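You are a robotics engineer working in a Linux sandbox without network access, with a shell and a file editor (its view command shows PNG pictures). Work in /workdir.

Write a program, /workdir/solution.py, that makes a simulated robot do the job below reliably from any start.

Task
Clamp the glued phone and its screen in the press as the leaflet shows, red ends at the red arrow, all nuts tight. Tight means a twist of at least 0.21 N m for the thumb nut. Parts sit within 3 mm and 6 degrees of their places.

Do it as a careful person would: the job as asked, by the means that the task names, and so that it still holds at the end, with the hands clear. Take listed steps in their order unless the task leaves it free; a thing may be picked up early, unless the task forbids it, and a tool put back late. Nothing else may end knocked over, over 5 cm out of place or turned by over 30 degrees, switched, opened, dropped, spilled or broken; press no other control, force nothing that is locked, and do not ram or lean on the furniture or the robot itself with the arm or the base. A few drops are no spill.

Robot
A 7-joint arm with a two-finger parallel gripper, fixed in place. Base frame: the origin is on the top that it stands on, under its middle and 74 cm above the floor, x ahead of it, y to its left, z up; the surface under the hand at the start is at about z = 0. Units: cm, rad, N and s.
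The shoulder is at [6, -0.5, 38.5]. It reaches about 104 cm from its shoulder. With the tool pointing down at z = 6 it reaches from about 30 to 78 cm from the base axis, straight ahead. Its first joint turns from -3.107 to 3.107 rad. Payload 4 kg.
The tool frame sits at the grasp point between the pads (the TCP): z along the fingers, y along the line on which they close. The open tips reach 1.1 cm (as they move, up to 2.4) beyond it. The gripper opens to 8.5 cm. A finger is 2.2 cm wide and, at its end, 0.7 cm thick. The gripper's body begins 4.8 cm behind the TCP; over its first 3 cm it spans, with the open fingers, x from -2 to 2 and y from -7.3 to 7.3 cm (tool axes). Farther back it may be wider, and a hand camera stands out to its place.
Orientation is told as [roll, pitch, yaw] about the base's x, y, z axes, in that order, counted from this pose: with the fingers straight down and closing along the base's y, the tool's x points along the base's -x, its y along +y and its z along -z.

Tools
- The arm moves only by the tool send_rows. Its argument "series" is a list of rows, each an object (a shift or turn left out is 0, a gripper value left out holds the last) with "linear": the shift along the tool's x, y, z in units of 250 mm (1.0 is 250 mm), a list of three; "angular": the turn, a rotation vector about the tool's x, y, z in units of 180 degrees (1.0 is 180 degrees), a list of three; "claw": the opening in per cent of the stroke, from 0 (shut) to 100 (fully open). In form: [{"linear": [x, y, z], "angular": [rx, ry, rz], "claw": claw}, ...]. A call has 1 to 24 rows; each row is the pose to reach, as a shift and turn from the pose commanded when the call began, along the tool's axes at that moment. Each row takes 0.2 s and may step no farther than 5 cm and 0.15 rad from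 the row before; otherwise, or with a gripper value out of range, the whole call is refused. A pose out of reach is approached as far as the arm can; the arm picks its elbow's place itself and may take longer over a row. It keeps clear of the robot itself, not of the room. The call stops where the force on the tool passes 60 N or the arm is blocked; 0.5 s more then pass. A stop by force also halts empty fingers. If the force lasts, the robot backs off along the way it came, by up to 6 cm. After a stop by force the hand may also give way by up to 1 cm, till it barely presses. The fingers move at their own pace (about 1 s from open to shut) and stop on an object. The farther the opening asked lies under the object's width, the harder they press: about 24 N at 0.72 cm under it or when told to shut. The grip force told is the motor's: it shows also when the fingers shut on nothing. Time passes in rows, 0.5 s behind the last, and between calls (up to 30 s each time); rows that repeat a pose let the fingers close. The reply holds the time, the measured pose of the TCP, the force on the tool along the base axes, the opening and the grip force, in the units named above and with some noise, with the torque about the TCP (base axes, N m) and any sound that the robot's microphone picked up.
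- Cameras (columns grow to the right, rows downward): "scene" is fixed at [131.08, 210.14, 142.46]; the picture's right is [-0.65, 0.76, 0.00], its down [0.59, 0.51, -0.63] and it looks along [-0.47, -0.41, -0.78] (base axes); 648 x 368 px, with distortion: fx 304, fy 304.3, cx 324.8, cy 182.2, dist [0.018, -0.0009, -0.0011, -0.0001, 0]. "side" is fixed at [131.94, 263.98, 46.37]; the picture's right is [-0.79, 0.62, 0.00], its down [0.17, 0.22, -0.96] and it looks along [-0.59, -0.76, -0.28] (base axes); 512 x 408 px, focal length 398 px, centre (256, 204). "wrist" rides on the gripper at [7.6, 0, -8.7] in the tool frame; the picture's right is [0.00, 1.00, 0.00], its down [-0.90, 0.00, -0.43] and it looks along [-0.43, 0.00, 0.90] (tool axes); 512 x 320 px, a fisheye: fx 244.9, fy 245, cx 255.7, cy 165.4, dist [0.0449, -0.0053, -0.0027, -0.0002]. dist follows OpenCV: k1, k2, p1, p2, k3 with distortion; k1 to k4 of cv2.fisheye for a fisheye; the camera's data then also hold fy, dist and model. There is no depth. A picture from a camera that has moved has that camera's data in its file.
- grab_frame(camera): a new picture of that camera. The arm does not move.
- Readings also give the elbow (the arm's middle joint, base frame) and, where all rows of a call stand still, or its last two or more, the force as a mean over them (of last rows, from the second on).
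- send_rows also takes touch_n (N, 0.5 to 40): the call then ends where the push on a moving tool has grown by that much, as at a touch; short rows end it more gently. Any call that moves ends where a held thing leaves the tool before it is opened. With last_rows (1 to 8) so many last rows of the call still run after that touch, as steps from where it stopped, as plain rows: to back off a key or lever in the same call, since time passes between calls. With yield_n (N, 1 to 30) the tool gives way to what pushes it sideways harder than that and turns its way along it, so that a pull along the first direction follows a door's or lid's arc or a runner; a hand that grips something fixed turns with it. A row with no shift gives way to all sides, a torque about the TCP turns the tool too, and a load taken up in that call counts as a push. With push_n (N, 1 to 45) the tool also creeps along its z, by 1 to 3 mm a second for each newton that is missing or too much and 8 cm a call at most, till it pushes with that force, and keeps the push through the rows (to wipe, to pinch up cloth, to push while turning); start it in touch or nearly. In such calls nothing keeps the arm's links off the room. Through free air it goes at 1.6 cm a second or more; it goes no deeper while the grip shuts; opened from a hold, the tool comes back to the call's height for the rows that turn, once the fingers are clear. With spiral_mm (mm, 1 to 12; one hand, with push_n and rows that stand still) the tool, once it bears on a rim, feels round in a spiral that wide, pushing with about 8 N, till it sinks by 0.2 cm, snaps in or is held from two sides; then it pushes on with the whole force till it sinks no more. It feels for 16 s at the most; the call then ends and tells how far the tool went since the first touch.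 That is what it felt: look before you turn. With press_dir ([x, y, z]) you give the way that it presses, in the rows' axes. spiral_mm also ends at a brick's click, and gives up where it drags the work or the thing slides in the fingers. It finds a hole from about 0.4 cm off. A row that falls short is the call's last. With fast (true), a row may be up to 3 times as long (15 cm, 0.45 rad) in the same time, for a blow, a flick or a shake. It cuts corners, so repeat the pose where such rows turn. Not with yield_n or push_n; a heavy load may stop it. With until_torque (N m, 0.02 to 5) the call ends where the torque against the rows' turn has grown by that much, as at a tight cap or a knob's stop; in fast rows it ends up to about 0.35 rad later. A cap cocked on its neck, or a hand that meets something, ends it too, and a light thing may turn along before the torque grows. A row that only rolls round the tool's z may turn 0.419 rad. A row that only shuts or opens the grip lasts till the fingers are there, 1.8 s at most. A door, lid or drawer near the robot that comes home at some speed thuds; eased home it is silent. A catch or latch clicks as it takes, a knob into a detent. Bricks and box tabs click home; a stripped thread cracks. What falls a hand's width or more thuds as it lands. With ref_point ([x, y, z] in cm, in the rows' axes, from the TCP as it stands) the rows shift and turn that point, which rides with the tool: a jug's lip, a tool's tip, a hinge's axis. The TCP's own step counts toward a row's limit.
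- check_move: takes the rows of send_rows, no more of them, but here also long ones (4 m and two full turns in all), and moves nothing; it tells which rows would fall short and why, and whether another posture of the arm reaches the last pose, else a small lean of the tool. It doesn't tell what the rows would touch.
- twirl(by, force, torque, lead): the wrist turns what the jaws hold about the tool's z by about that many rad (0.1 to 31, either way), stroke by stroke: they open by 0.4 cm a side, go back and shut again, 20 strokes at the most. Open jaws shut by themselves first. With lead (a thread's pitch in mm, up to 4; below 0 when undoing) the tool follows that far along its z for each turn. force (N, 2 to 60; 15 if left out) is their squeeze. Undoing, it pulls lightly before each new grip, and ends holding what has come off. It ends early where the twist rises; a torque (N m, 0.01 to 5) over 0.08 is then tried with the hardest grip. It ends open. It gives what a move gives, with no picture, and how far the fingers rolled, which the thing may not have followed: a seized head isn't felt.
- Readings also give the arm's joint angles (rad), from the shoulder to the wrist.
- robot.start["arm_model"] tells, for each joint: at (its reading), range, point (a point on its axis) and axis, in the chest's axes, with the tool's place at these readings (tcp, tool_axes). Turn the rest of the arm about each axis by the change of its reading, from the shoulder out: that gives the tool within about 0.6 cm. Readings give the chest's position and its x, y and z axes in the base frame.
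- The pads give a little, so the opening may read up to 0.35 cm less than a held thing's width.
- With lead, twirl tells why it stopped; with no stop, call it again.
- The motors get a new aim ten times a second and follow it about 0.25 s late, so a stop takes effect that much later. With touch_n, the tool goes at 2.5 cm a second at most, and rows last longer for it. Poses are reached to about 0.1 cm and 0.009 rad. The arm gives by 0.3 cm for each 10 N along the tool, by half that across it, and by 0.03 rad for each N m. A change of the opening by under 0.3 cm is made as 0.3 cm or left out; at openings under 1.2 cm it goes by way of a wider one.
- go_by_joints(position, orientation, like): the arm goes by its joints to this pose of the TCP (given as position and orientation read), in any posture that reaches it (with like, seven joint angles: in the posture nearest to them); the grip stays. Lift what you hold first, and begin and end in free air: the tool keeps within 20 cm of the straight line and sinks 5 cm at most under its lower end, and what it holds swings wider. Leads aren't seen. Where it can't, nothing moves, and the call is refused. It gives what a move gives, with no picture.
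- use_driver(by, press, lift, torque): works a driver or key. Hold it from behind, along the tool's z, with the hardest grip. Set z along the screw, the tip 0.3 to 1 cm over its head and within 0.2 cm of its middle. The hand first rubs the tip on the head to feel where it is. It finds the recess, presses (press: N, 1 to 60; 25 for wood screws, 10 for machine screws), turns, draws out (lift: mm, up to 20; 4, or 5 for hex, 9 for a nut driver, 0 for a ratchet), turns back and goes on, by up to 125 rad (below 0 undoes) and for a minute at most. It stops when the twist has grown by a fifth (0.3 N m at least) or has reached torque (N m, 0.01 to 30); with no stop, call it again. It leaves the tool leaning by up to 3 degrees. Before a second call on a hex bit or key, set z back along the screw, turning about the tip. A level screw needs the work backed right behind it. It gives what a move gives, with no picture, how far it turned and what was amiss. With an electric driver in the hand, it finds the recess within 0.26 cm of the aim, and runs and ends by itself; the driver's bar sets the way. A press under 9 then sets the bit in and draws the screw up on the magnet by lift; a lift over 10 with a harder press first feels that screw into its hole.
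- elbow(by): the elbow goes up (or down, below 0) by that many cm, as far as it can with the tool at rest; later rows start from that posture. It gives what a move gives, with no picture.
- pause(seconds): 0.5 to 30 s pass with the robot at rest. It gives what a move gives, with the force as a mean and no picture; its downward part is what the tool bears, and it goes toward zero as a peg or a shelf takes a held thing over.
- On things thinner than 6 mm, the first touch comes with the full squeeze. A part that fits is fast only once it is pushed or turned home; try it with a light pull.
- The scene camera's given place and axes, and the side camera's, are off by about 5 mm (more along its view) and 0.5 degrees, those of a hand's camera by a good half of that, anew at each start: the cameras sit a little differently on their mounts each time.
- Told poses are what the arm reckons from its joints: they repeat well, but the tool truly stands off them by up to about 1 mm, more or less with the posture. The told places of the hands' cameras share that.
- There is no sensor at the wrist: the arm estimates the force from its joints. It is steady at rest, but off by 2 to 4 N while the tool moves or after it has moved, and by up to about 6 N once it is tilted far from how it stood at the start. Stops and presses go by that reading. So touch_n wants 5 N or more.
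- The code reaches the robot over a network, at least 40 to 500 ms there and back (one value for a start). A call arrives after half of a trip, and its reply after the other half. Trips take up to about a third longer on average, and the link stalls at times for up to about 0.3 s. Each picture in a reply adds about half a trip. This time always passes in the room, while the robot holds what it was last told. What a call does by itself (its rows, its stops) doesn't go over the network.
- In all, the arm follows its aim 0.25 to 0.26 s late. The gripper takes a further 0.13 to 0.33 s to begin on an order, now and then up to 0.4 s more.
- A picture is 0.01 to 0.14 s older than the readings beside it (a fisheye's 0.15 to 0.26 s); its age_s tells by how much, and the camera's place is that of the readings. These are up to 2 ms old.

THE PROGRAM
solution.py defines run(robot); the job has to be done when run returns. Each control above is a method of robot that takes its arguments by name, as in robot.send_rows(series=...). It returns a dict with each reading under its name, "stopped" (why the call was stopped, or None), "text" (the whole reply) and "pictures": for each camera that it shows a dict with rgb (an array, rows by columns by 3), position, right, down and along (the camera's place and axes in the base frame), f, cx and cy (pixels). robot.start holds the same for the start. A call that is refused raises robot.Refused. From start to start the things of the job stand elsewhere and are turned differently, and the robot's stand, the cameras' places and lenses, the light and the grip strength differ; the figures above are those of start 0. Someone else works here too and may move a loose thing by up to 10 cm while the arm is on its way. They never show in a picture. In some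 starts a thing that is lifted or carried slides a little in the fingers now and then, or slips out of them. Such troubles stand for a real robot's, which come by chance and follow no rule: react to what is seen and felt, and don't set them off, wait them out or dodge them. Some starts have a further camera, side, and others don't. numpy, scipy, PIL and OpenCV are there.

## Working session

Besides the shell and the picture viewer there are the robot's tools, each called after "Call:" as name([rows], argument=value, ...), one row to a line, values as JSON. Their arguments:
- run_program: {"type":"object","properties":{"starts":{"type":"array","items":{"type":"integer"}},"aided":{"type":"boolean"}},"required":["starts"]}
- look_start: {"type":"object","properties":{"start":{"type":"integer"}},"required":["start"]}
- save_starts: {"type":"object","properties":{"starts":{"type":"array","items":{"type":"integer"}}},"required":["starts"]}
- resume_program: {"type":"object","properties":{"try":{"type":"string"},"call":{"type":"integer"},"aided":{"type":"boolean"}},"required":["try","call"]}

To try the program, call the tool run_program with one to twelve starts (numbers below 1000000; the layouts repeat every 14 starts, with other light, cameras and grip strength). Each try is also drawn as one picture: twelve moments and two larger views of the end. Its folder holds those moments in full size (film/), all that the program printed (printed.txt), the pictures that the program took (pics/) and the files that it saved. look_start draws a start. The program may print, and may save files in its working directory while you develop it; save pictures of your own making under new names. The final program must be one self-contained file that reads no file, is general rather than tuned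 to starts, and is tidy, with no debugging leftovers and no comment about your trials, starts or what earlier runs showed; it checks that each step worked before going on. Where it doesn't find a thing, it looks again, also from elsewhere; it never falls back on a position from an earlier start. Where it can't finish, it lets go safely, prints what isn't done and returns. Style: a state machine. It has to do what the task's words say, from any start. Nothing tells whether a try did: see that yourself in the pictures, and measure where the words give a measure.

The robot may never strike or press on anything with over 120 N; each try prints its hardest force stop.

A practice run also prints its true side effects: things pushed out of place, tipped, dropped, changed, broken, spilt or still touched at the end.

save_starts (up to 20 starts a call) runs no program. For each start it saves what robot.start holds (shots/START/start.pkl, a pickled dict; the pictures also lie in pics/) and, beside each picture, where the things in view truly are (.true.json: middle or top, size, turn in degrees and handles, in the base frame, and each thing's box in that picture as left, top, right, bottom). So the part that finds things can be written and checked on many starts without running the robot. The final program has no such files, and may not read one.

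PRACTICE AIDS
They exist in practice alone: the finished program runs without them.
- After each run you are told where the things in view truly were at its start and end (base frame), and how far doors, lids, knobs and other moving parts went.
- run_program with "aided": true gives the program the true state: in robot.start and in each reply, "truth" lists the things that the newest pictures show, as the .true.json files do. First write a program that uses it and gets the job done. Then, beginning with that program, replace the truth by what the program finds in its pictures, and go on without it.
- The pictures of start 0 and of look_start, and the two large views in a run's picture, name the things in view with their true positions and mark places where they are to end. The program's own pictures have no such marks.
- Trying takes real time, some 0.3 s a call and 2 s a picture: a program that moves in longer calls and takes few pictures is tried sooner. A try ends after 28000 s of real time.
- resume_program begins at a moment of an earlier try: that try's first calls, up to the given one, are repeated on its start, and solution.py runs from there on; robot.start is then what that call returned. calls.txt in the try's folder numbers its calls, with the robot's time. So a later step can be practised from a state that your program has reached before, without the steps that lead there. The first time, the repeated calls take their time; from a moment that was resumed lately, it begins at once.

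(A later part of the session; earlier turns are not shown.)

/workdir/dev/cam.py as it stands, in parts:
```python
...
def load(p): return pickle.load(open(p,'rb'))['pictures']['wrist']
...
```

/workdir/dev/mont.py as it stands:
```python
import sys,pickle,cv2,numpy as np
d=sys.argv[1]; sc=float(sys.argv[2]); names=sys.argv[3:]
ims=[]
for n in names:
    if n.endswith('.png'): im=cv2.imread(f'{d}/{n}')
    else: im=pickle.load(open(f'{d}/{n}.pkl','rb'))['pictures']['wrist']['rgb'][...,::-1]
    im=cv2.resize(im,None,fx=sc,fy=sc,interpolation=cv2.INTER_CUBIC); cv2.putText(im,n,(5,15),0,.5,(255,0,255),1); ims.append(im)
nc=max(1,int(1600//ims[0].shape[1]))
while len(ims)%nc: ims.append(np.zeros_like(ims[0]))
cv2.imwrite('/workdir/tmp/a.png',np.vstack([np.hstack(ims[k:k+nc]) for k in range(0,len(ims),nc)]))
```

View /workdir/start0/pics/000_wrist.png

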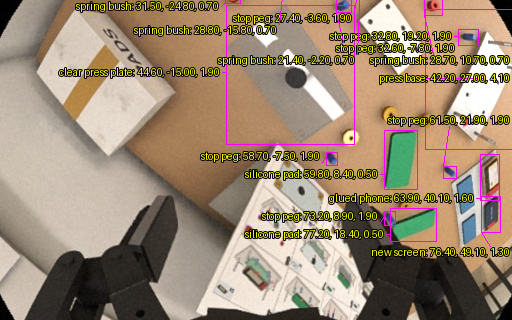

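```bash
cd /workdir; ls shots/0 shots/0/pics; python3 - <<'E'
import json,glob,pickle
t=json.load(open(glob.glob('shots/0/pics/*wrist.true.json')[0]))
print(json.dumps(t)[:2500])
s=pickle.load(open('shots/0/start.pkl','rb'))
print(s.keys()); print({k:v for k,v in s.items() if k not in('pictures','text')})
print({k:v for k,v in s['pictures']['wrist'].items() if k!='rgb'})
E
ls tmp
```

```text
shots/0:
pics
start.pkl

shots/0/pics:
000_scene.json
000_scene.png
000_scene.true.json
000_side.json
000_side.png
000_side.true.json
000_wrist.json
000_wrist.png
000_wrist.true.json
{"time_s": 0.0, "things": [{"name": "press base", "centre": [42.2, 27.0, 4.1], "size": [21.0, 12.4, 8.2], "yaw": 155.0, "tilt": 0, "foot_top_z": [0.0, 8.2], "box": [425, 9, 540, 149]}, {"name": "silicone pad", "centre": [77.2, 18.4, 0.5], "size": [12.3, 5.8, 1.0], "yaw": -71.0, "tilt": 0, "foot_top_z": [0.0, 1.0], "box": [390, 208, 436, 241]}, {"name": "glued phone", "centre": [63.9, 40.1, 1.6], "size": [12.4, 5.9, 0.7], "yaw": -144.0, "tilt": 0, "foot_top_z": [1.2, 1.9], "box": [480, 154, 499, 200]}, {"name": "new screen", "centre": [76.4, 49.1, 1.3], "size": [12.4, 5.9, 0.3], "yaw": -144.0, "tilt": 0, "foot_top_z": [1.2, 1.5], "box": [481, 196, 500, 232]}, {"name": "silicone pad", "centre": [59.8, 8.4, 0.5], "size": [12.3, 5.8, 1.0], "yaw": -173.0, "tilt": 0, "foot_top_z": [0.0, 1.0], "box": [384, 130, 417, 189]}, {"name": "clear press plate", "centre": [44.6, -15.0, 1.9], "size": [20.6, 11.6, 3.8], "yaw": -143.0, "tilt": 0, "foot_top_z": [0.0, 3.8], "box": [226, 5, 354, 144]}, {"name": "stop peg", "centre": [27.4, -3.6, 1.9], "size": [1.4, 1.4, 3.8], "yaw": -179.0, "tilt": 0, "foot_top_z": [0.0, 3.8], "box": [358, -29, 377, -13]}, {"name": "stop peg", "centre": [58.7, -7.5, 1.9], "size": [1.4, 1.4, 3.8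], "yaw": -164.0, "tilt": 0, "foot_top_z": [0.0, 3.8], "box": [326, 152, 337, 165]}, {"name": "stop peg", "centre": [32.8, 19.2, 1.9], "size": [1.4, 1.4, 3.8], "yaw": -171.0, "tilt": 0, "foot_top_z": [0.0, 3.8], "box": [458, 29, 478, 45]}, {"name": "stop peg", "centre": [61.5, 21.9, 1.9], "size": [1.4, 1.4, 3.8], "yaw": -136.0, "tilt": 0, "foot_top_z": [0.0, 3.8], "box": [443, 166, 456, 178]}, {"name": "stop peg", "centre": [73.2, 8.9, 1.9], "size": [1.4, 1.4, 3.8], "yaw": -46.0, "tilt": 0, "foot_top_z": [0.0, 3.8], "box": [384, 211, 395, 225]}, {"name": "stop peg", "centre": [32.6, -7.8, 1.9], "size": [1.4, 1.4, 3.8], "yaw": 136.0, "tilt": 0, "foot_top_z": [0.0, 3.8], "box": [336, -1, 351, 12]}, {"name": "spring bush", "centre": [31.5, -24.8, 0.7], "size": [2.0, 2.0, 1.4], "yaw": 8.0, "tilt": 0, "foot_top_z": [0.0, 1.4], "box": [225, -12, 240, 3]}, {"name": "spring bush", "centre": [28.7, 10.7, 0.7], "size": [2.0, 2.0, 1.4], "yaw": -165.0, "tilt": 0, "foot_top_z": [0.0, 1.4], "box": [424, -3, 442, 15]}, {"name": "spring bush", "centre": [21.4, -2.2, 0.7], "size": [2.0, 2.0, 1.4], "yaw": 137.0, "tilt": 0, "foot_top_z": [0.0, 1.4], "box": [361, -58, 382, -39]}, {"name": "spring bush", "centre": [28.8, -15.8, 0.7], "size": [2.0, 2.0, 1.4], "yaw": -162.0, "ti
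dict_keys(['stopped', 'text', 'time_s', 'position', 'orientation', 'contact_force', 'ft_torque', 'opening', 'grasp_force', 'joint angles', 'elbow', 'chest position', 'chest axes', 'pictures', 'arm_model'])
{'stopped': None, 'time_s': 0.0, 'position': [48.35, -20.91, 32.92], 'orientation': [0.0, 0.0, 0.0], 'contact_force': [0.0, 0.0, 0.0], 'ft_torque': [0.0, 0.0, 0.0], 'opening': 8.51, 'grasp_force': 0.0, 'joint angles': [-0.089, 0.485, 0.572, 1.543, -0.276, 1.196, -2.431], 'elbow': [25.81, -2.4, 75.6], 'chest position': [0.0, 0.01, 38.48], 'chest axes': [[1.0, -0.0002, 0.0], [0.0002, 1.0, 0.0], [0.0, 0.0, 1.0]], 'arm_model': {'at': [-0.08814, 0.4845, 0.57212, 1.54305, -0.27506, 1.19503, -2.43159], 'range': [[-3.05433, 3.05433], [-2.19911, 2.19911], [-3.05433, 3.05433], [0.03491, 2.53073], [-3.05433, 3.05433], [-2.04204, 2.04204], [-3.05433, 3.05433]], 'point': [[6.0, 0.0, -12.83], [5.95, -0.54, 0.0], [15.66, -2.03, 18.62], [25.77, -2.39, 37.08], [40.84, -14.51, 29.27], [48.33, -20.91, 25.38], [48.35, -20.89, 8.64]], 'axis': [[0.0, 0.0, 1.0], [0.0881, 0.9961, 0.0], [-0.464, 0.041, -0.8849], [0.5513, 0.7953, -0.2521], [-0.706, 0.6057, 0.3669], [0.6513, 0.7588, 0.0006], [-0.0005, -0.0004, 1.0]], 'slides': [False, False, False, False, False, False, False], 'tcp': [48.35, -20.89, -5.57], 'tool_axes': [[-1.0, -0.0006, -0.0005], [-0.0006, 1.0, 0.0004], [0.0005, 0.0004, -1.0]]}}
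{'position': array([ 40.7 , -20.87,  41.52]), 'right': array([-1.4e-03,  1.0e+00,  3.0e-04]), 'down': array([0.9027, 0.0011, 0.4302]), 'along': array([ 4.302e-01,  9.000e-04, -9.027e-01]), 'f': 244.9, 'cx': 255.7, 'cy': 165.4, 'fy': 245.0, 'dist': array([ 0.0449, -0.0053, -0.0027, -0.0002]), 'model': 'fisheye', 'age_s': 0.238}
a.png
b.png
cal8.pkl
w0.png
w12.png
w6.png
```

```bash
cd /workdir; cat solution.py; ls runs/007_start6 | head -50; cat runs/007_start6/printed.txt | head -60
```

```text
import numpy as np, cv2, math, pickle
from scipy.spatial.transform import Rotation as Rot
R0 = np.diag([-1.0, 1.0, -1.0])
def rpy2R(o): return Rot.from_euler('xyz', o).as_matrix() @ R0
def R2rpy(R): return Rot.from_matrix(R @ R0).as_euler('xyz')
def rv(v): return Rot.from_rotvec(v).as_matrix()
def Rz(a): return rv([0,0,a])
class Arm:
    def __init__(s, robot):
        s.r=robot; s.last=robot.start; s.n=0
        s.p=np.array(s.last['position'],float); s.R=rpy2R(s.last['orientation'])
    def meas(s): return np.array(s.last['position'],float), rpy2R(s.last['orientation'])
    def sync(s): s.p,s.R=s.meas()
    def rows(s, poses, claw=None, **kw):
        ser=[]
        for p,R in poses:
            row={'linear':list(map(float,s.R.T@(p-s.p)/25)),'angular':list(map(float,Rot.from_matrix(s.R.T@R).as_rotvec()/np.pi))}
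            if claw is not None: row['claw']=float(claw)
            ser.append(row)
        s.last=s.r.send_rows(series=ser, **kw)
        if s.last['stopped']: s.sync()
        else: s.p,s.R=poses[-1]
        return s.last
    def go(s,p,R=None,claw=None,step=4.0,astep=0.12,hold=0,**kw):
        p=np.array(p,float); R=s.R if R is None else R
        if np.linalg.norm(p-s.p)>1e-6 or R is not s.R: s.sync()
        w=Rot.from_matrix(R@s.R.T).as_rotvec(); n=max(1,int(np.ceil(max(np.linalg.norm(p-s.p)/step,np.linalg.norm(w)/astep))))
        ps=[(s.p+(p-s.p)*k/n, rv(w*k/n)@s.R) for k in range(1,n+1)]+[(p,R)]*hold
        for i in range(0,len(ps),22):
            r=s.rows(ps[i:i+22],claw,**kw)
            if r['stopped']: print('STOP',r['stopped']); break
        return r
    def snap(s,name,cam='wrist'):
        r=s.r.grab_frame(camera=cam); pic=r['pictures'][cam]
        pickle.dump({k:v for k,v in r.items()},open(name+'.pkl','wb'))
        return r
class Kin:
    def __init__(s, start):
        m=start['arm_model']; C=np.array(start['chest axes'],float).T; c=np.array(start['chest position'],float)
        ax=np.array(m['axis'])@C.T; ax/=np.linalg.norm(ax,axis=1)[:,None]; pt=np.array(m['point'])@C.T+c
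        p=C@np.array(m['tcp'])+c; R=Rot.from_matrix(C@np.array(m['tool_axes']).T).as_matrix()
        for j in range(6,-1,-1):
            T=rv(-ax[j]*m['at'][j]); o=pt[j].copy()
            ax[j+1:]=ax[j+1:]@T.T; pt[j+1:]=(pt[j+1:]-o)@T.T+o; p=T@(p-o)+o; R=T@R
        s.ax,s.pt,s.p0,s.R0=ax,pt,p,R; s.lo,s.hi=np.array(m['range']).T
    def fk(s,q):
        R=np.eye(3); t=np.zeros(3); A=[];P=[]
        for j in range(7):
            A.append(R@s.ax[j]); P.append(R@s.pt[j]+t)
            T=rv(s.ax[j]*q[j]); t=t+R@(s.pt[j]-T@s.pt[j]); R=R@T
        return R@s.p0+t,R@s.R0,np.array(A),np.array(P)
    def seed(s,p,R,flip=False):
        S=np.array([s.pt[0,0],s.pt[0,1],s.pt[1,2]]); L1=s.pt[3,2]-s.pt[1,2]; L2=s.pt[5,2]-s.pt[3,2]; L3=s.p0[2]-s.pt[5,2]
        d=p-L3*R[:,2]-S; D=np.linalg.norm(d); q1=math.atan2(d[1],d[0])
        q4=math.acos(np.clip((D*D-L1*L1-L2*L2)/(2*L1*L2),-1,0.998))
        q2=math.atan2(math.hypot(d[0],d[1]),d[2])-math.atan2(L2*math.sin(q4),L1+L2*math.cos(q4))
        M=(Rz(q1)@rv([0,q2+q4,0])).T@R@s.R0.T
        a,b,c=Rot.from_matrix(M).as_euler('ZYZ')
        if flip: a,b,c=a+np.pi,-b,c+np.pi
        w=lambda x:(x+np.pi)%(2*np.pi)-np.pi
        return np.array([q1,q2,0,q4,w(-a),b,w(-c)])
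    def ik(s,p,R,q=None):
        q=s.seed(p,R) if q is None else np.array(q,float)
        for _ in range(40):
            q=np.clip(q,s.lo+.02,s.hi-.02)
            pp,RR,A,P=s.fk(q); e=np.r_[p-pp,30*Rot.from_matrix(R@RR.T).as_rotvec()]
            if np.linalg.norm(e)<.01: return q
            J=np.vstack([np.cross(A,pp-P).T,30*A.T]); dq=J.T@np.linalg.solve(J@J.T+.5*np.eye(6),e); q=q+dq/max(1,abs(dq).max()/.3)
        return None
def jgo(a,k,p,R):
    p=np.array(p,float); q=k.ik(p,R)
    if q is None: print('no ik',p); return None
    try: a.last=a.r.go_by_joints(position=list(map(float,p)),orientation=list(map(float,R2rpy(R))),like=list(map(float,q)))
    except a.r.Refused as e: print('refused',p,e); return None
    a.p,a.R=p,R
    return q
pi=np.pi
def P(tag,r): print(tag,r['position'],r['contact_force'],r['ft_torque'],r['opening'],r['grasp_force'],(r['stopped'] or '')[:50],r.get('sound',''),flush=True)
def tr(r,name): return [(t['centre'],t['yaw'],t['tilt']) for t in r['truth'] if t['name']==name]
def run(robot):
    robot.start=robot.pause(seconds=.5)
    a=Arm(robot)
    for i in range(4):
        r=robot.twirl(by=12.56,force=20,torque=.3,lead=1.25); a.last=r; a.sync(); print({k:v for k,v in r.items() if k not in ('truth','text','chest axes','chest position','elbow','pictures','joint angles','contact_force')})
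        if r['stopped']: break
    print(r['text'][-400:])
    a.go(a.p+[0,0,8]); a.snap('n')
    R=Rz(pi+.6)@R0
    a.go([40,15,18],R,claw=0); 
    for xy,z,d,name in (((39.5,24.5),1.0,(5,0,0),'silicone pad'),((15,20.5),1.5,(1.5,4,0),'new screen')):
        Rt=R if name[0]=='s' else Rz(pi+.6)@rv([0,-.5,0])@R0
        tip=np.array([*xy,z+.5])
        a.go(tip-Rt[:,2]*2.4+[0,0,10],Rt); print(tr(a.snap('d0'+name[0]),name))
        a.go(tip-Rt[:,2]*2.4+[0,0,1],Rt); P('touch',a.go(a.p-[0,0,2.5],Rt,step=.2,touch_n=6))
        ser=[{'linear':list(map(float,a.R.T@np.array(d)*k/10/25))} for k in range(1,11)]
        r=robot.send_rows(series=ser,push_n=6,press_dir=list(map(float,a.R.T@[0,0,-1]))); a.last=r; a.sync(); P('drag',r)
        a.go(a.p+[0,0,10]); print(tr(a.snap('d1'+name[0]),name))
ba.pkl
ba_r.pkl
bb.pkl
bb_r.pkl
bc.pkl
bc_r.pkl
calls.txt
film
film.png
na.pkl
na_r.pkl
nb.pkl
nb_r.pkl
nc0.pkl
nc0_r.pkl
nc1.pkl
nc1_r.pkl
nc2.pkl
nc2_r.pkl
nc3.pkl
nc3_r.pkl
nc4.pkl
nc4_r.pkl
pics
printed.txt
solution.py
grip [65.95, -21.79, 2.69] [0.2, 2.0, 1.9] [-0.25, 0.02, 0.11] 1.95 24.3  
STOP stopped in row 7: the held thing left the tool; the commanded pose is now the measured one
[([63.3, -27.3, 0.7], -73.0, 0), ([67.9, -36.6, 0.7], 65.0, 0), ([50.0, -3.0, 0.7], -118.0, 0), ([66.4, -31.9, 0.7], -170.0, 0)] [47.51706955 -1.04694305  0.        ]
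STOP stopped in row 18: the force on the tool changed by as much as was asked; the commanded pose now lies on the row's line, as far along as the tool got
bush [47.57, -1.01, 7.36] [-1.0, 3.6, 1.5] [-0.05, 0.1, -0.13] 1.05 1.3 stopped in row 18: the force on the tool changed b 
open [47.58, -1.1, 7.43] [2.2, 0.9, 3.5] [-0.13, 0.12, -0.03] 3.86 0.0  
[([63.3, -27.3, 0.7], -73.0, 0), ([67.9, -36.6, 0.7], 65.0, 0), ([50.0, -3.0, 0.7], -118.0, 0), ([66.4, -31.9, 0.7], -170.0, 0)]
grip [53.79, -2.19, 2.6] [-0.7, 0.7, 0.8] [-0.03, 0.02, -0.08] 3.0 28.3  
grip [53.93, -2.23, 2.62] [-1.9, -0.8, 1.8] [0.29, -0.16, -0.04] 2.96 22.7  
[([53.9, 14.8, 0.8], 111.0, 0), ([48.7, 11.1, 0.8], 58.0, 0), ([57.7, 7.4, 0.8], 95.0, 0)] [47.51706955 -1.04694305  0.        ]
STOP stopped in row 9: the force on the tool changed by as much as was asked; the commanded pose now lies on the row's line, as far along as the tool got
nut [47.53, -0.92, 10.13] [-1.6, 2.8, 1.3] [0.08, -0.14, 0.01] 2.96 27.7 stopped in row 9: the force on the tool changed by 
[([53.9, 14.8, 0.8], 111.0, 0), ([48.7, 11.1, 0.8], 58.0, 0), ([57.7, 7.4, 0.8], 95.0, 0)]
{'stopped': None, 'time_s': 190.5, 'position': [47.44, -0.98, 9.99], 'orientation': [0.007, 0.003, 0.566], 'contact_force': [1.9, 0.8, -0.5], 'mean force': [1.7, 1.0, -0.53], 'ft_torque': [-0.03, 0.38, -0.21], 'opening': 4.49, 'grasp_force': 0.0, 'joint angles': [0.398, 0.824, 0.634, 1.981, -0.84, 0.628, -1.775], 'fingers rolled': 6.283, 'strokes': 3}
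[([53.9, 14.8, 0.8], 111.0, 0)]
{'stopped': None, 'time_s': 223.6, 'position': [47.52, -0.95, 9.86], 'orientation': [0.01, 0.003, 0.571], 'contact_force': [0.8, 1.6, 0.3], 'mean force': [0.68, 1.43, 0.24], 'ft_torque': [-0.25, 0.18, -0.05], 'opening': 4.45, 'grasp_force': 0.0, 'joint angles': [0.396, 0.827, 0.632, 1.979, -0.843, 0.632, -1.768], 'fingers rolled': 6.283, 'strokes': 3}
[([53.9, 14.8, 0.8], 111.0, 0)]
{'stopped': None, 'time_s': 256.7, 'position': [47.48, -0.93, 9.64], 'orientation': [0.012, 0.01, 0.569], 'contact_force': [-0.4, 1.2, 1.6], 'mean force': [-0.56, 1.16, 1.53], 'ft_torque': [-0.09, 0.0, 0.01], 'opening': 4.49, 'grasp_force': 0.0, 'joint angles': [0.396, 0.836, 0.632, 1.972, -0.838, 0.635, -1.775], 'fingers rolled': 6.283, 'strokes': 3}
[([53.9, 14.8, 0.8], 111.0, 0)]
{'stopped': None, 'time_s': 289.6, 'position': [47.48, -0.97, 9.53], 'orientation': [0.021, 0.014, 0.58], 'contact_force': [0.6, 0.4, 0.7], 'mean force': [0.47, 0.17, 0.66], 'ft_torque': [0.06, 0.1, 0.02], 'opening': 4.21, 'grasp_force': 0.1, 'joint angles': [0.389, 0.84, 0.628, 1.965, -0.834, 0.646, -1.766], 'fingers rolled': 6.283, 'strokes': 3}
[([53.9, 14.8, 0.8], 111.0, 0)]
{'stopped': None, 'time_s': 322.7, 'position': [47.55, -0.95, 9.36], 'orientation': [0.031, 0.007, 0.581], 'contact_force': [1.5, 1.0, 0.8], 'mean force': [1.36, 1.14, 0.86], 'ft_torque': [-0.17, 0.38, -0.07], 'opening': 4.21, 'grasp_force': 0.0, 'joint angles': [0.375, 0.843, 0.62, 1.962, -0.843, 0.649, -1.749], 'fingers rolled': 6.283, 'strokes': 3}
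[([53.9, 14.8, 0.8], 111.0, 0), ([48.7, 11.1, 0.8], 58.0, 0)]
time_s: 322.7
position: [47.55, -0.95, 9.36]
orientation: [0.031, 0.007, 0.581]
contact_force: [1.5, 1.0, 0.8]
mean force: [1.36, 1.14, 0.86]
ft_torque: [-0.17, 0.38, -0.07]
opening: 4.21
grasp_force: 0.0
joint angles: [0.375, 0.843, 0.62, 1.962, -0.843, 0.649, -1.749]
elbow: [35.7, 11.02, 66.2]
chest position: [0.0, 0.01, 38.47]
chest axes: [[1.0, 0.0, 0.0], [0.0, 1.0, 0.0], [0.0, 0.0, 1.0]]
fingers rolled: 6.283
strokes: 3
```

```bash
cd /workdir; cat > dev/layouts.py <<'E'
import json,glob,pickle,numpy as np,cv2
def truth(n):
    out=[]
    for k in range(n%14,34,14):
        for f in glob.glob(f'/workdir/shots/{k}/pics/*.true.json'):
            for t in json.load(open(f))['things']:
                if not any(o['name']==t['name'] and np.hypot(*(np.array(o['centre'][:2])-t['centre'][:2]))<1.0 for o in out): out.append(t)
    return out
if __name__=='__main__':
    ims=[]
    for n in range(14):
        T=truth(n); S=2.4; im=np.full((400,400,3),255,np.uint8)
        P=lambda x,y:(int(200-y*S),int(320-x*S))
        cv2.circle(im,P(6,0),int(24.2*S),(200,200,200)); cv2.circle(im,P(6,0),int(72.5*S),(200,200,200)); cv2.rectangle(im,P(-9,-13),P(12,21.5),(100,100,100))
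        col={'press base':(0,0,0),'silicone pad':(0,180,0),'glued phone':(0,140,220),'new screen':(120,0,0),'clear press plate':(160,160,160),'stop peg':(255,0,0),'spring bush':(0,0,255),'thumb nut':(0,200,220)}
        from collections import Counter
        for t in T:
            c=col.get(t['name'],(255,0,255)); a=np.radians(t['yaw']); R=np.array([[np.cos(a),-np.sin(a)],[np.sin(a),np.cos(a)]])
            pts=[P(*(np.array(t['centre'][:2])+R@(np.array(t['size'][:2])*s/2))) for s in ([1,1],[1,-1],[-1,-1],[-1,1])]
            cv2.polylines(im,[np.array(pts)],True,c,1 if t['size'][0]>4 else 2)
        cv2.putText(im,f'L{n}',(5,20),0,.7,(0,0,0),2); ims.append(im)
        print(n,dict(Counter(t['name'] for t in T)))
    ims+= [ims[0]*0]*2
    cv2.imwrite('/workdir/tmp/a.png',np.vstack([np.hstack(ims[k:k+4]) for k in range(0,16,4)]))
E
python3 dev/layouts.py
```

```text
0 {'press base': 1, 'silicone pad': 2, 'glued phone': 1, 'new screen': 1, 'clear press plate': 1, 'stop peg': 6, 'spring bush': 4, 'thumb nut': 2}
1 {'press base': 1, 'silicone pad': 2, 'glued phone': 1, 'new screen': 1, 'clear press plate': 1, 'stop peg': 6, 'spring bush': 4}
2 {'press base': 1, 'silicone pad': 2, 'glued phone': 1, 'new screen': 1, 'clear press plate': 1, 'stop peg': 6, 'spring bush': 4}
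3 {'press base': 1, 'silicone pad': 2, 'glued phone': 1, 'new screen': 1, 'clear press plate': 1, 'stop peg': 6, 'spring bush': 4, 'thumb nut': 3}
4 {'press base': 1, 'silicone pad': 2, 'glued phone': 1, 'new screen': 1, 'clear press plate': 1, 'stop peg': 6, 'spring bush': 4, 'thumb nut': 4, 'press leaflet': 1}
5 {'press base': 1, 'silicone pad': 2, 'glued phone': 1, 'new screen': 1, 'clear press plate': 1, 'stop peg': 6, 'spring bush': 3, 'thumb nut': 3}
6 {'press base': 1, 'silicone pad': 2, 'glued phone': 1, 'new screen': 1, 'clear press plate': 1, 'stop peg': 6, 'spring bush': 4}
7 {'press base': 1, 'silicone pad': 2, 'glued phone': 1, 'new screen': 1, 'clear press plate': 1, 'stop peg': 6, 'spring bush': 4}
8 {'press base': 1, 'silicone pad': 2, 'glued phone': 1, 'new screen': 1, 'clear press plate': 1, 'stop peg': 6, 'spring bush': 4, 'thumb nut': 3}
9 {'press base': 1, 'silicone pad': 2, 'glued phone': 1, 'new screen': 1, 'clear press plate': 1, 'stop peg': 6, 'spring bush': 4}
10 {'press base': 1, 'silicone pad': 2, 'glued phone': 1, 'new screen': 1, 'clear press plate': 1, 'stop peg': 6, 'spring bush': 4}
11 {'press base': 1, 'silicone pad': 2, 'glued phone': 1, 'new screen': 1, 'clear press plate': 1, 'stop peg': 6, 'spring bush': 4}
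12 {'press base': 1, 'silicone pad': 2, 'glued phone': 1, 'new screen': 1, 'clear press plate': 1, 'stop peg': 6, 'spring bush': 4}
13 {'press base': 1, 'silicone pad': 2, 'glued phone': 1, 'new screen': 1, 'clear press plate': 1, 'stop peg': 6, 'spring bush': 3, 'thumb nut': 2}
```

View /workdir/tmp/a.png

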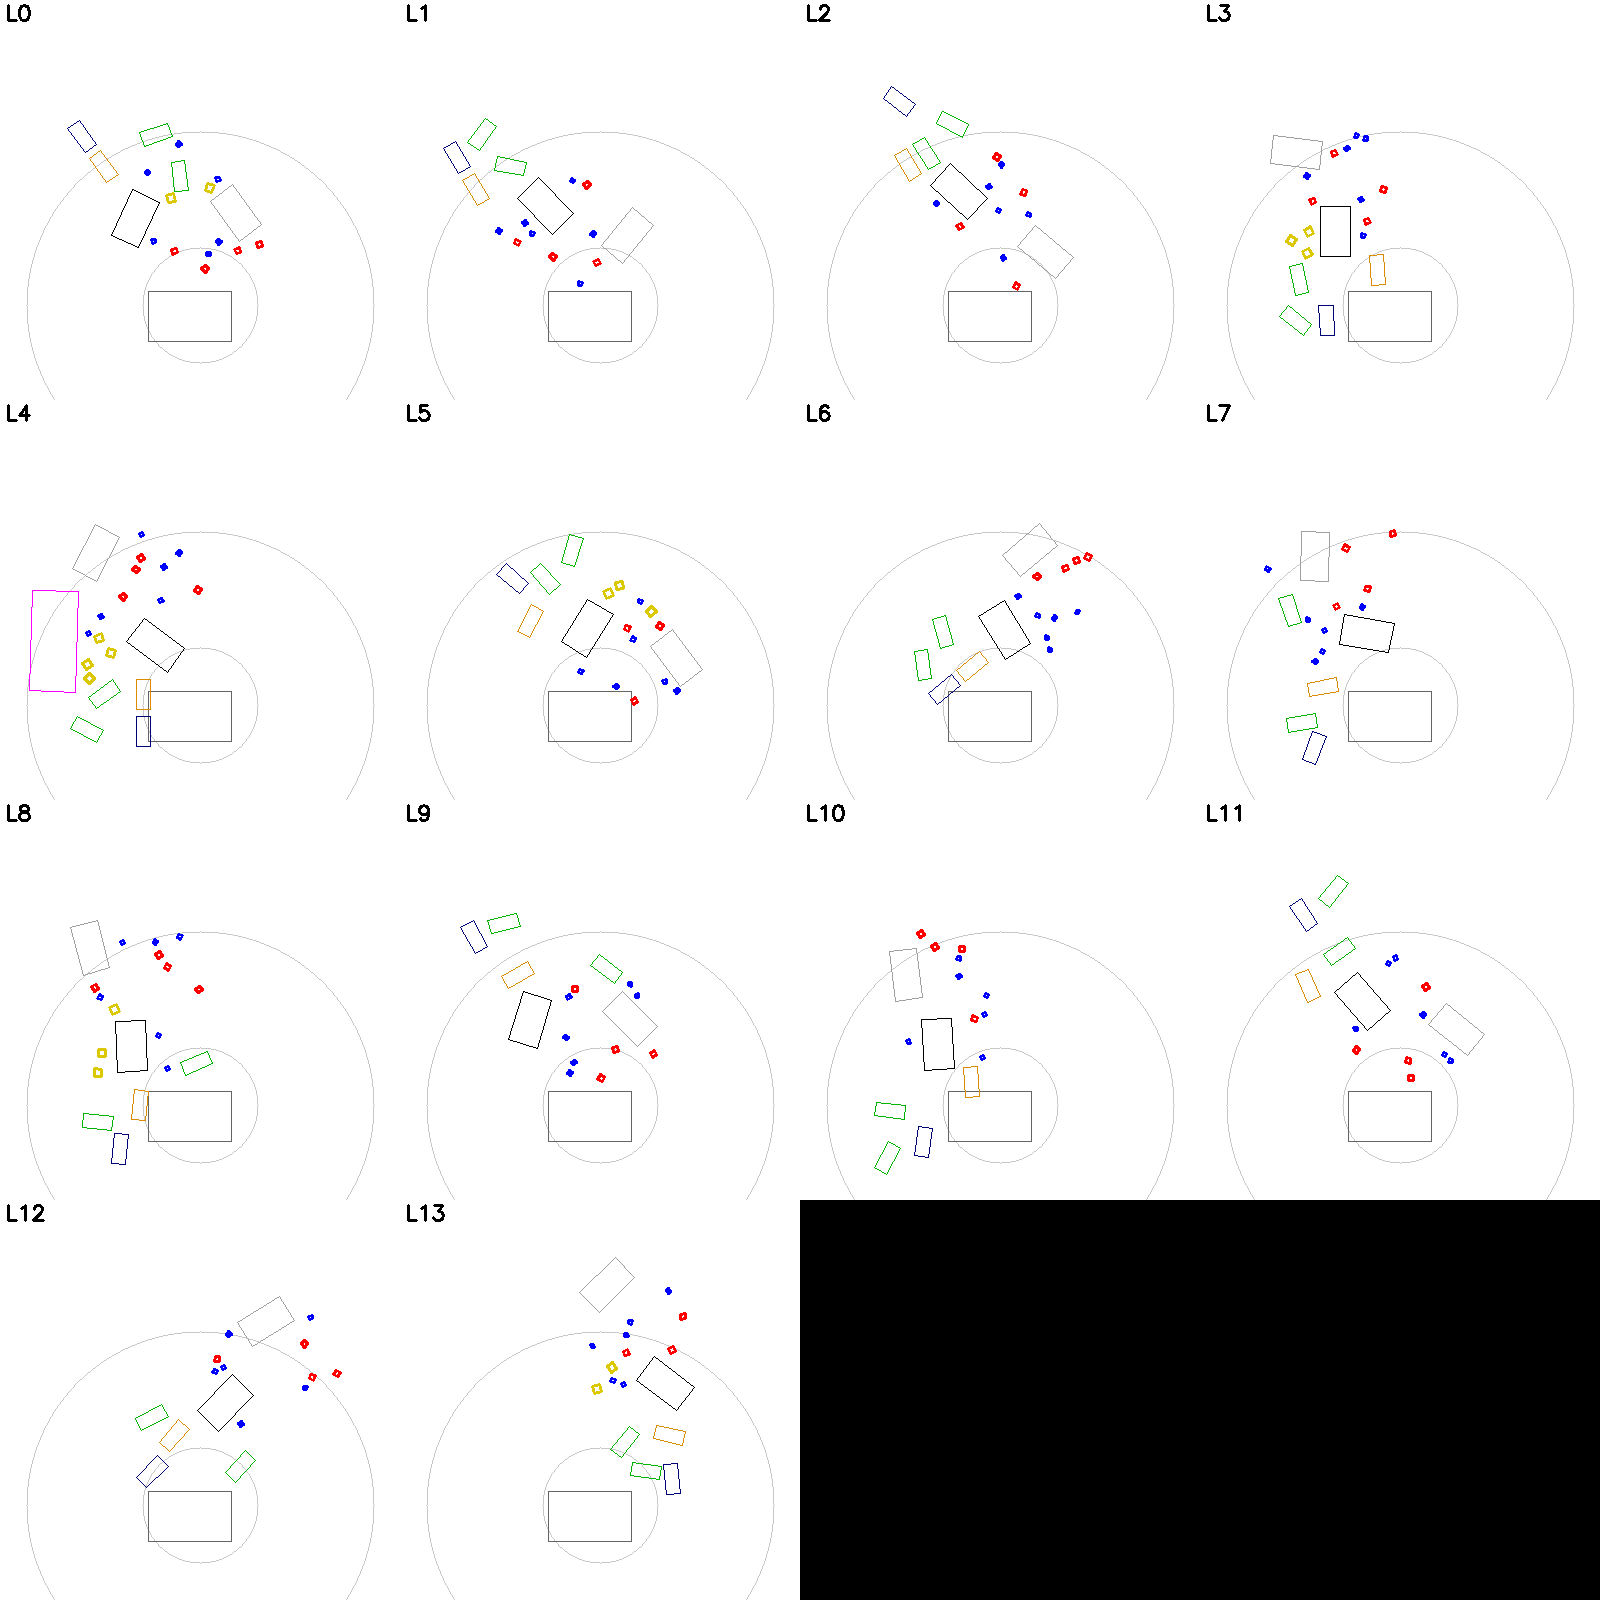

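```bash
cd /workdir; ls runs/003_start8 runs/002_start4 runs/002_start4/pics runs/005_start12 runs/006_start6; python3 dev/mont.py runs/003_start8 1.0 base0 base1 base2 peg0 bush0 nut0 plate1 phone1 stand0 stand2 base3 base4
```

```text
runs/002_start4:
calls.txt
film
film.png
leaf0.pkl
leaf1.pkl
leaf2.pkl
leaf3.pkl
leaf4.pkl
leaf5.pkl
leaf6.pkl
leaf7.pkl
leaf8.pkl
leaf9.pkl
pics
printed.txt
solution.py

runs/002_start4/pics:
000_scene.json
000_scene.png
000_side.json
000_side.png
000_wrist.json
000_wrist.png
004_wrist.json
004_wrist.png
006_wrist.json
006_wrist.png
008_wrist.json
008_wrist.png
011_wrist.json
011_wrist.png
013_wrist.json
013_wrist.png
015_wrist.json
015_wrist.png
017_wrist.json
017_wrist.png
020_wrist.json
020_wrist.png
022_wrist.json
022_wrist.png
024_wrist.json
024_wrist.png

runs/003_start8:
base0.pkl
base1.pkl
base2.pkl
base3.pkl
base4.pkl
bush0.pkl
bush1.pkl
calls.txt
film
film.png
nut0.pkl
peg0.pkl
peg1.pkl
phone1.pkl
pics
plate1.pkl
printed.txt
solution.py
stand0.pkl
stand2.pkl

runs/005_start12:
calls.txt
film
film.png
g0.pkl
g1.pkl
g2.pkl
g3.pkl
g4.pkl
g5.pkl
p0.pkl
p1.pkl
p2.pkl
p3.pkl
p4.pkl
p5.pkl
pics
printed.txt
solution.py

runs/006_start6:
ba.pkl
ba_r.pkl
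bb.pkl
bb_r.pkl
bc.pkl
bc_r.pkl
calls.txt
film
film.png
la.pkl
la_r.pkl
lb.pkl
lb_r.pkl
lc.pkl
lc_r.pkl
ld.pkl
ld_r.pkl
le.pkl
le_r.pkl
o.pkl
o_r.pkl
pa0.pkl
pa0_r.pkl
pa1.pkl
pa1_r.pkl
pa2.pkl
pa2_r.pkl
pb0.pkl
pb0_r.pkl
pb1.pkl
pb1_r.pkl
pb2.pkl
pb2_r.pkl
pc0.pkl
pc0_r.pkl
pc1.pkl
pc1_r.pkl
pc2.pkl
pc2_r.pkl
pd0.pkl
pd0_r.pkl
pd1.pkl
pd1_r.pkl
pd2.pkl
pd2_r.pkl
pe0.pkl
pe0_r.pkl
pe1.pkl
pe1_r.pkl
pe2.pkl
pe2_r.pkl
pf0.pkl
pf0_r.pkl
pf1.pkl
pf1_r.pkl
pf2.pkl
pf2_r.pkl
pics
printed.txt
solution.py
```

View /workdir/tmp/a.png

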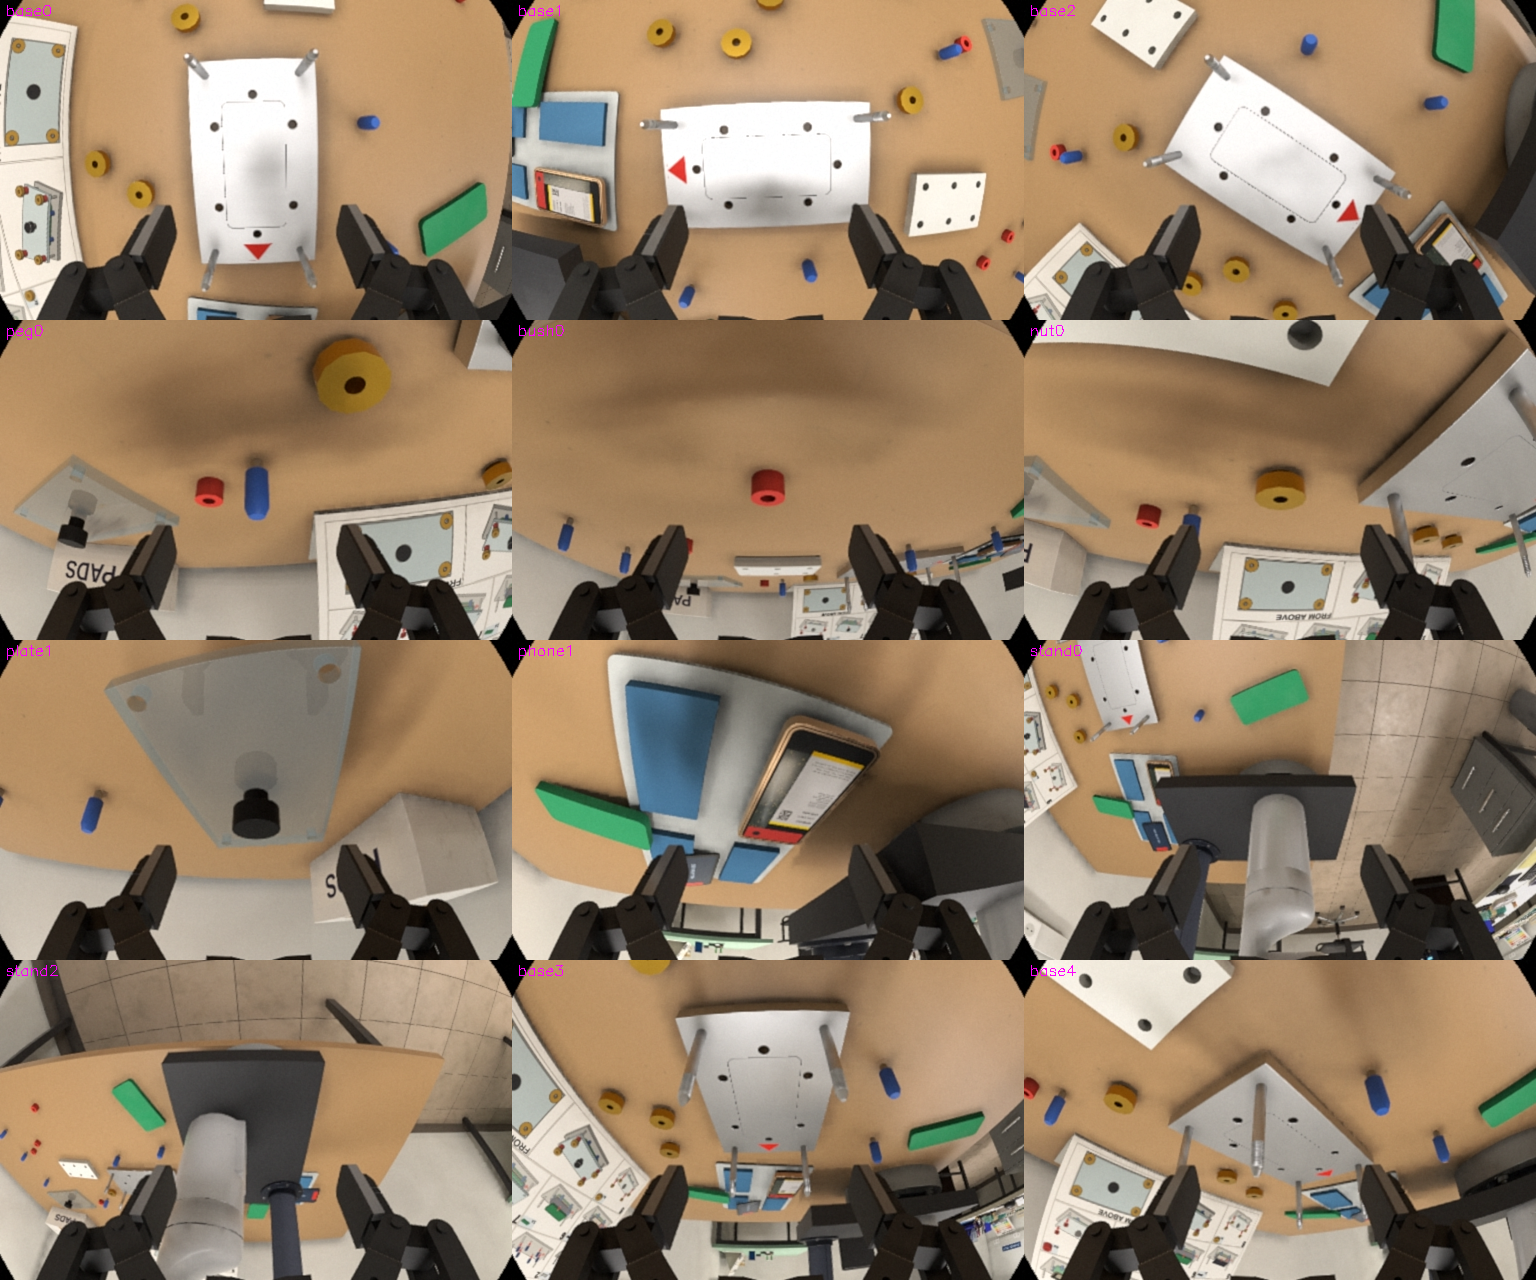

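```bash
cd /workdir; python3 - <<'E'
import cv2,numpy as np,pickle
ims=[]
for n in range(34):
    s=pickle.load(open(f'shots/{n}/start.pkl','rb')); im=s['pictures']['wrist']['rgb']
    print(n,s['position'],s['orientation'],np.round(s['joint angles'],2),im.shape,round(s['pictures']['wrist']['f']))
    im=cv2.resize(im[...,::-1],(320,200),interpolation=cv2.INTER_AREA); cv2.putText(im,str(n),(5,15),0,.5,(255,0,255),1); ims.append(im)
ims.append(ims[0]*0)
cv2.imwrite('tmp/a.png',np.vstack([np.hstack(ims[k:k+5]) for k in range(0,35,5)]))
E
```

```text
0 [48.35, -20.91, 32.92] [0.0, 0.0, 0.0] [-0.09  0.48  0.57  1.54 -0.28  1.2  -2.43] (320, 512, 3) 245
1 [54.14, -14.07, 30.52] [0.002, -0.003, -0.001] [ 0.19  0.63  0.81  1.48 -0.47  1.23 -2.46] (320, 512, 3) 245
2 [34.63, 34.2, 32.4] [0.0, 0.0, 0.0] [ 0.79  0.41 -0.12  1.62  0.05  1.12  2.22] (320, 512, 3) 245
3 [23.96, 39.24, 34.87] [0.0, 0.0, 0.0] [ 1.05  0.35 -0.12  1.62  0.04  1.17  1.96] (320, 512, 3) 245
4 [11.48, 44.6, 30.22] [0.002, 0.0, -0.002] [ 1.34  0.44 -0.16  1.65  0.08  1.05  1.62] (320, 512, 3) 245
5 [43.92, 32.0, 30.55] [0.0, 0.0, 0.0] [ 0.59  0.54 -0.18  1.48  0.1   1.13  2.36] (320, 512, 3) 245
6 [52.6, -13.63, 31.25] [0.002, 0.0, 0.0] [ 0.24  0.6   0.87  1.53 -0.48  1.23 -2.44] (320, 512, 3) 245
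7 [50.29, 7.85, 33.99] [0.0, 0.0, 0.0] [-0.45  0.6  -1.02  1.56  0.52  1.28  2.5 ] (320, 512, 3) 245
8 [26.51, 41.3, 33.87] [0.0, 0.0, 0.0] [ 1.04  0.42 -0.1   1.54  0.05  1.18  1.99] (320, 512, 3) 245
9 [41.78, 15.47, 32.56] [0.0, -0.002, 0.002] [-0.19  0.39 -0.82  1.78  0.32  1.1   2.41] (320, 512, 3) 245
10 [47.69, 36.21, 33.33] [0.002, 0.0, 0.002] [ 0.64  0.64 -0.14  1.2   0.09  1.31  2.37] (320, 512, 3) 245
11 [45.06, 9.48, 36.69] [0.0, 0.0, 0.0] [-0.35  0.36 -0.8   1.66  0.28  1.23  2.63] (320, 512, 3) 245
12 [50.46, 20.1, 35.32] [0.0, 0.0, 0.0] [ 0.03  0.55 -0.66  1.4   0.34  1.3   2.44] (320, 512, 3) 245
13 [50.26, -6.68, 29.62] [0.0, 0.0, -0.002] [ 0.45  0.55  0.93  1.7  -0.48  1.14 -2.53] (320, 512, 3) 245
14 [43.85, 30.99, 28.53] [0.0, 0.0, -0.002] [ 0.55  0.55 -0.21  1.54  0.12  1.07  2.35] (320, 512, 3) 245
15 [38.45, 38.32, 34.69] [0.0, 0.0, 0.0] [ 0.94  0.5   0.13  1.38 -0.06  1.26  2.33] (320, 512, 3) 245
16 [34.02, 39.22, 30.89] [0.0, 0.0, 0.0] [ 0.88  0.5  -0.11  1.52  0.06  1.12  2.14] (320, 512, 3) 245
17 [54.36, -1.8, 28.75] [0.0, -0.002, 0.0] [-0.58  0.72 -0.95  1.54  0.61  1.2   2.67] (320, 512, 3) 245
18 [47.56, 26.24, 36.75] [0.0, 0.002, 0.0] [ 0.34  0.49 -0.35  1.37  0.17  1.31  2.44] (320, 512, 3) 245
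19 [38.63, -38.2, 28.97] [0.0, 0.0, 0.0] [-0.83  0.56  0.06  1.49 -0.03  1.1  -2.25] (320, 512, 3) 245
20 [54.11, -4.95, 32.67] [0.0, 0.0, 0.0] [ 0.39  0.56  0.8   1.51 -0.41  1.25 -2.67] (320, 512, 3) 245
21 [51.98, -6.03, 34.07] [0.002, 0.0, 0.002] [ 0.45  0.53  0.92  1.56 -0.43  1.27 -2.61] (320, 512, 3) 245
22 [50.64, 13.56, 27.76] [0.0, 0.002, -0.001] [-0.17  0.62 -0.74  1.62  0.46  1.09  2.44] (320, 512, 3) 245
23 [49.46, 18.86, 25.78] [0.0, 0.0, 0.0] [ 0.03  0.62 -0.6   1.62  0.39  1.02  2.39] (320, 512, 3) 245
24 [48.41, 24.69, 31.16] [0.0, 0.0, 0.0] [ 0.25  0.55 -0.44  1.48  0.25  1.16  2.41] (320, 512, 3) 245
25 [47.33, 30.72, 27.56] [0.0, 0.0, 0.0] [ 0.51  0.61 -0.22  1.45  0.14  1.09  2.39] (320, 512, 3) 245
26 [53.96, -3.45, 30.42] [0.0, 0.0, 0.0] [ 0.49  0.62  0.94  1.57 -0.52  1.22 -2.61] (320, 512, 3) 245
27 [46.26, 3.26, 36.35] [0.002, 0.0, 0.0] [-0.61  0.44 -0.99  1.66  0.38  1.25  2.69] (320, 512, 3) 245
28 [29.58, 45.6, 28.79] [0.002, 0.0, 0.0] [ 1.    0.59 -0.14  1.44  0.09  1.11  1.98] (320, 512, 3) 245
29 [27.36, 42.66, 36.0] [0.0, 0.0, 0.0] [ 1.05  0.44 -0.08  1.44  0.03  1.26  2.01] (320, 512, 3) 245
30 [44.74, 30.82, 35.88] [0.0, 0.002, 0.0] [ 0.56  0.49 -0.18  1.38  0.09  1.28  2.4 ] (320, 512, 3) 245
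31 [29.41, 45.69, 29.48] [0.0, 0.0, -0.002] [ 1.02  0.58 -0.12  1.43  0.07  1.13  1.99] (320, 512, 3) 245
32 [49.49, 22.43, 34.77] [0.0, 0.002, -0.002] [ 0.12  0.55 -0.6   1.41  0.31  1.28  2.41] (320, 512, 3) 245
33 [37.06, -32.98, 31.27] [0.0, -0.002, -0.002] [-0.76  0.43  0.08  1.63 -0.04  1.09 -2.29] (320, 512, 3) 245
```

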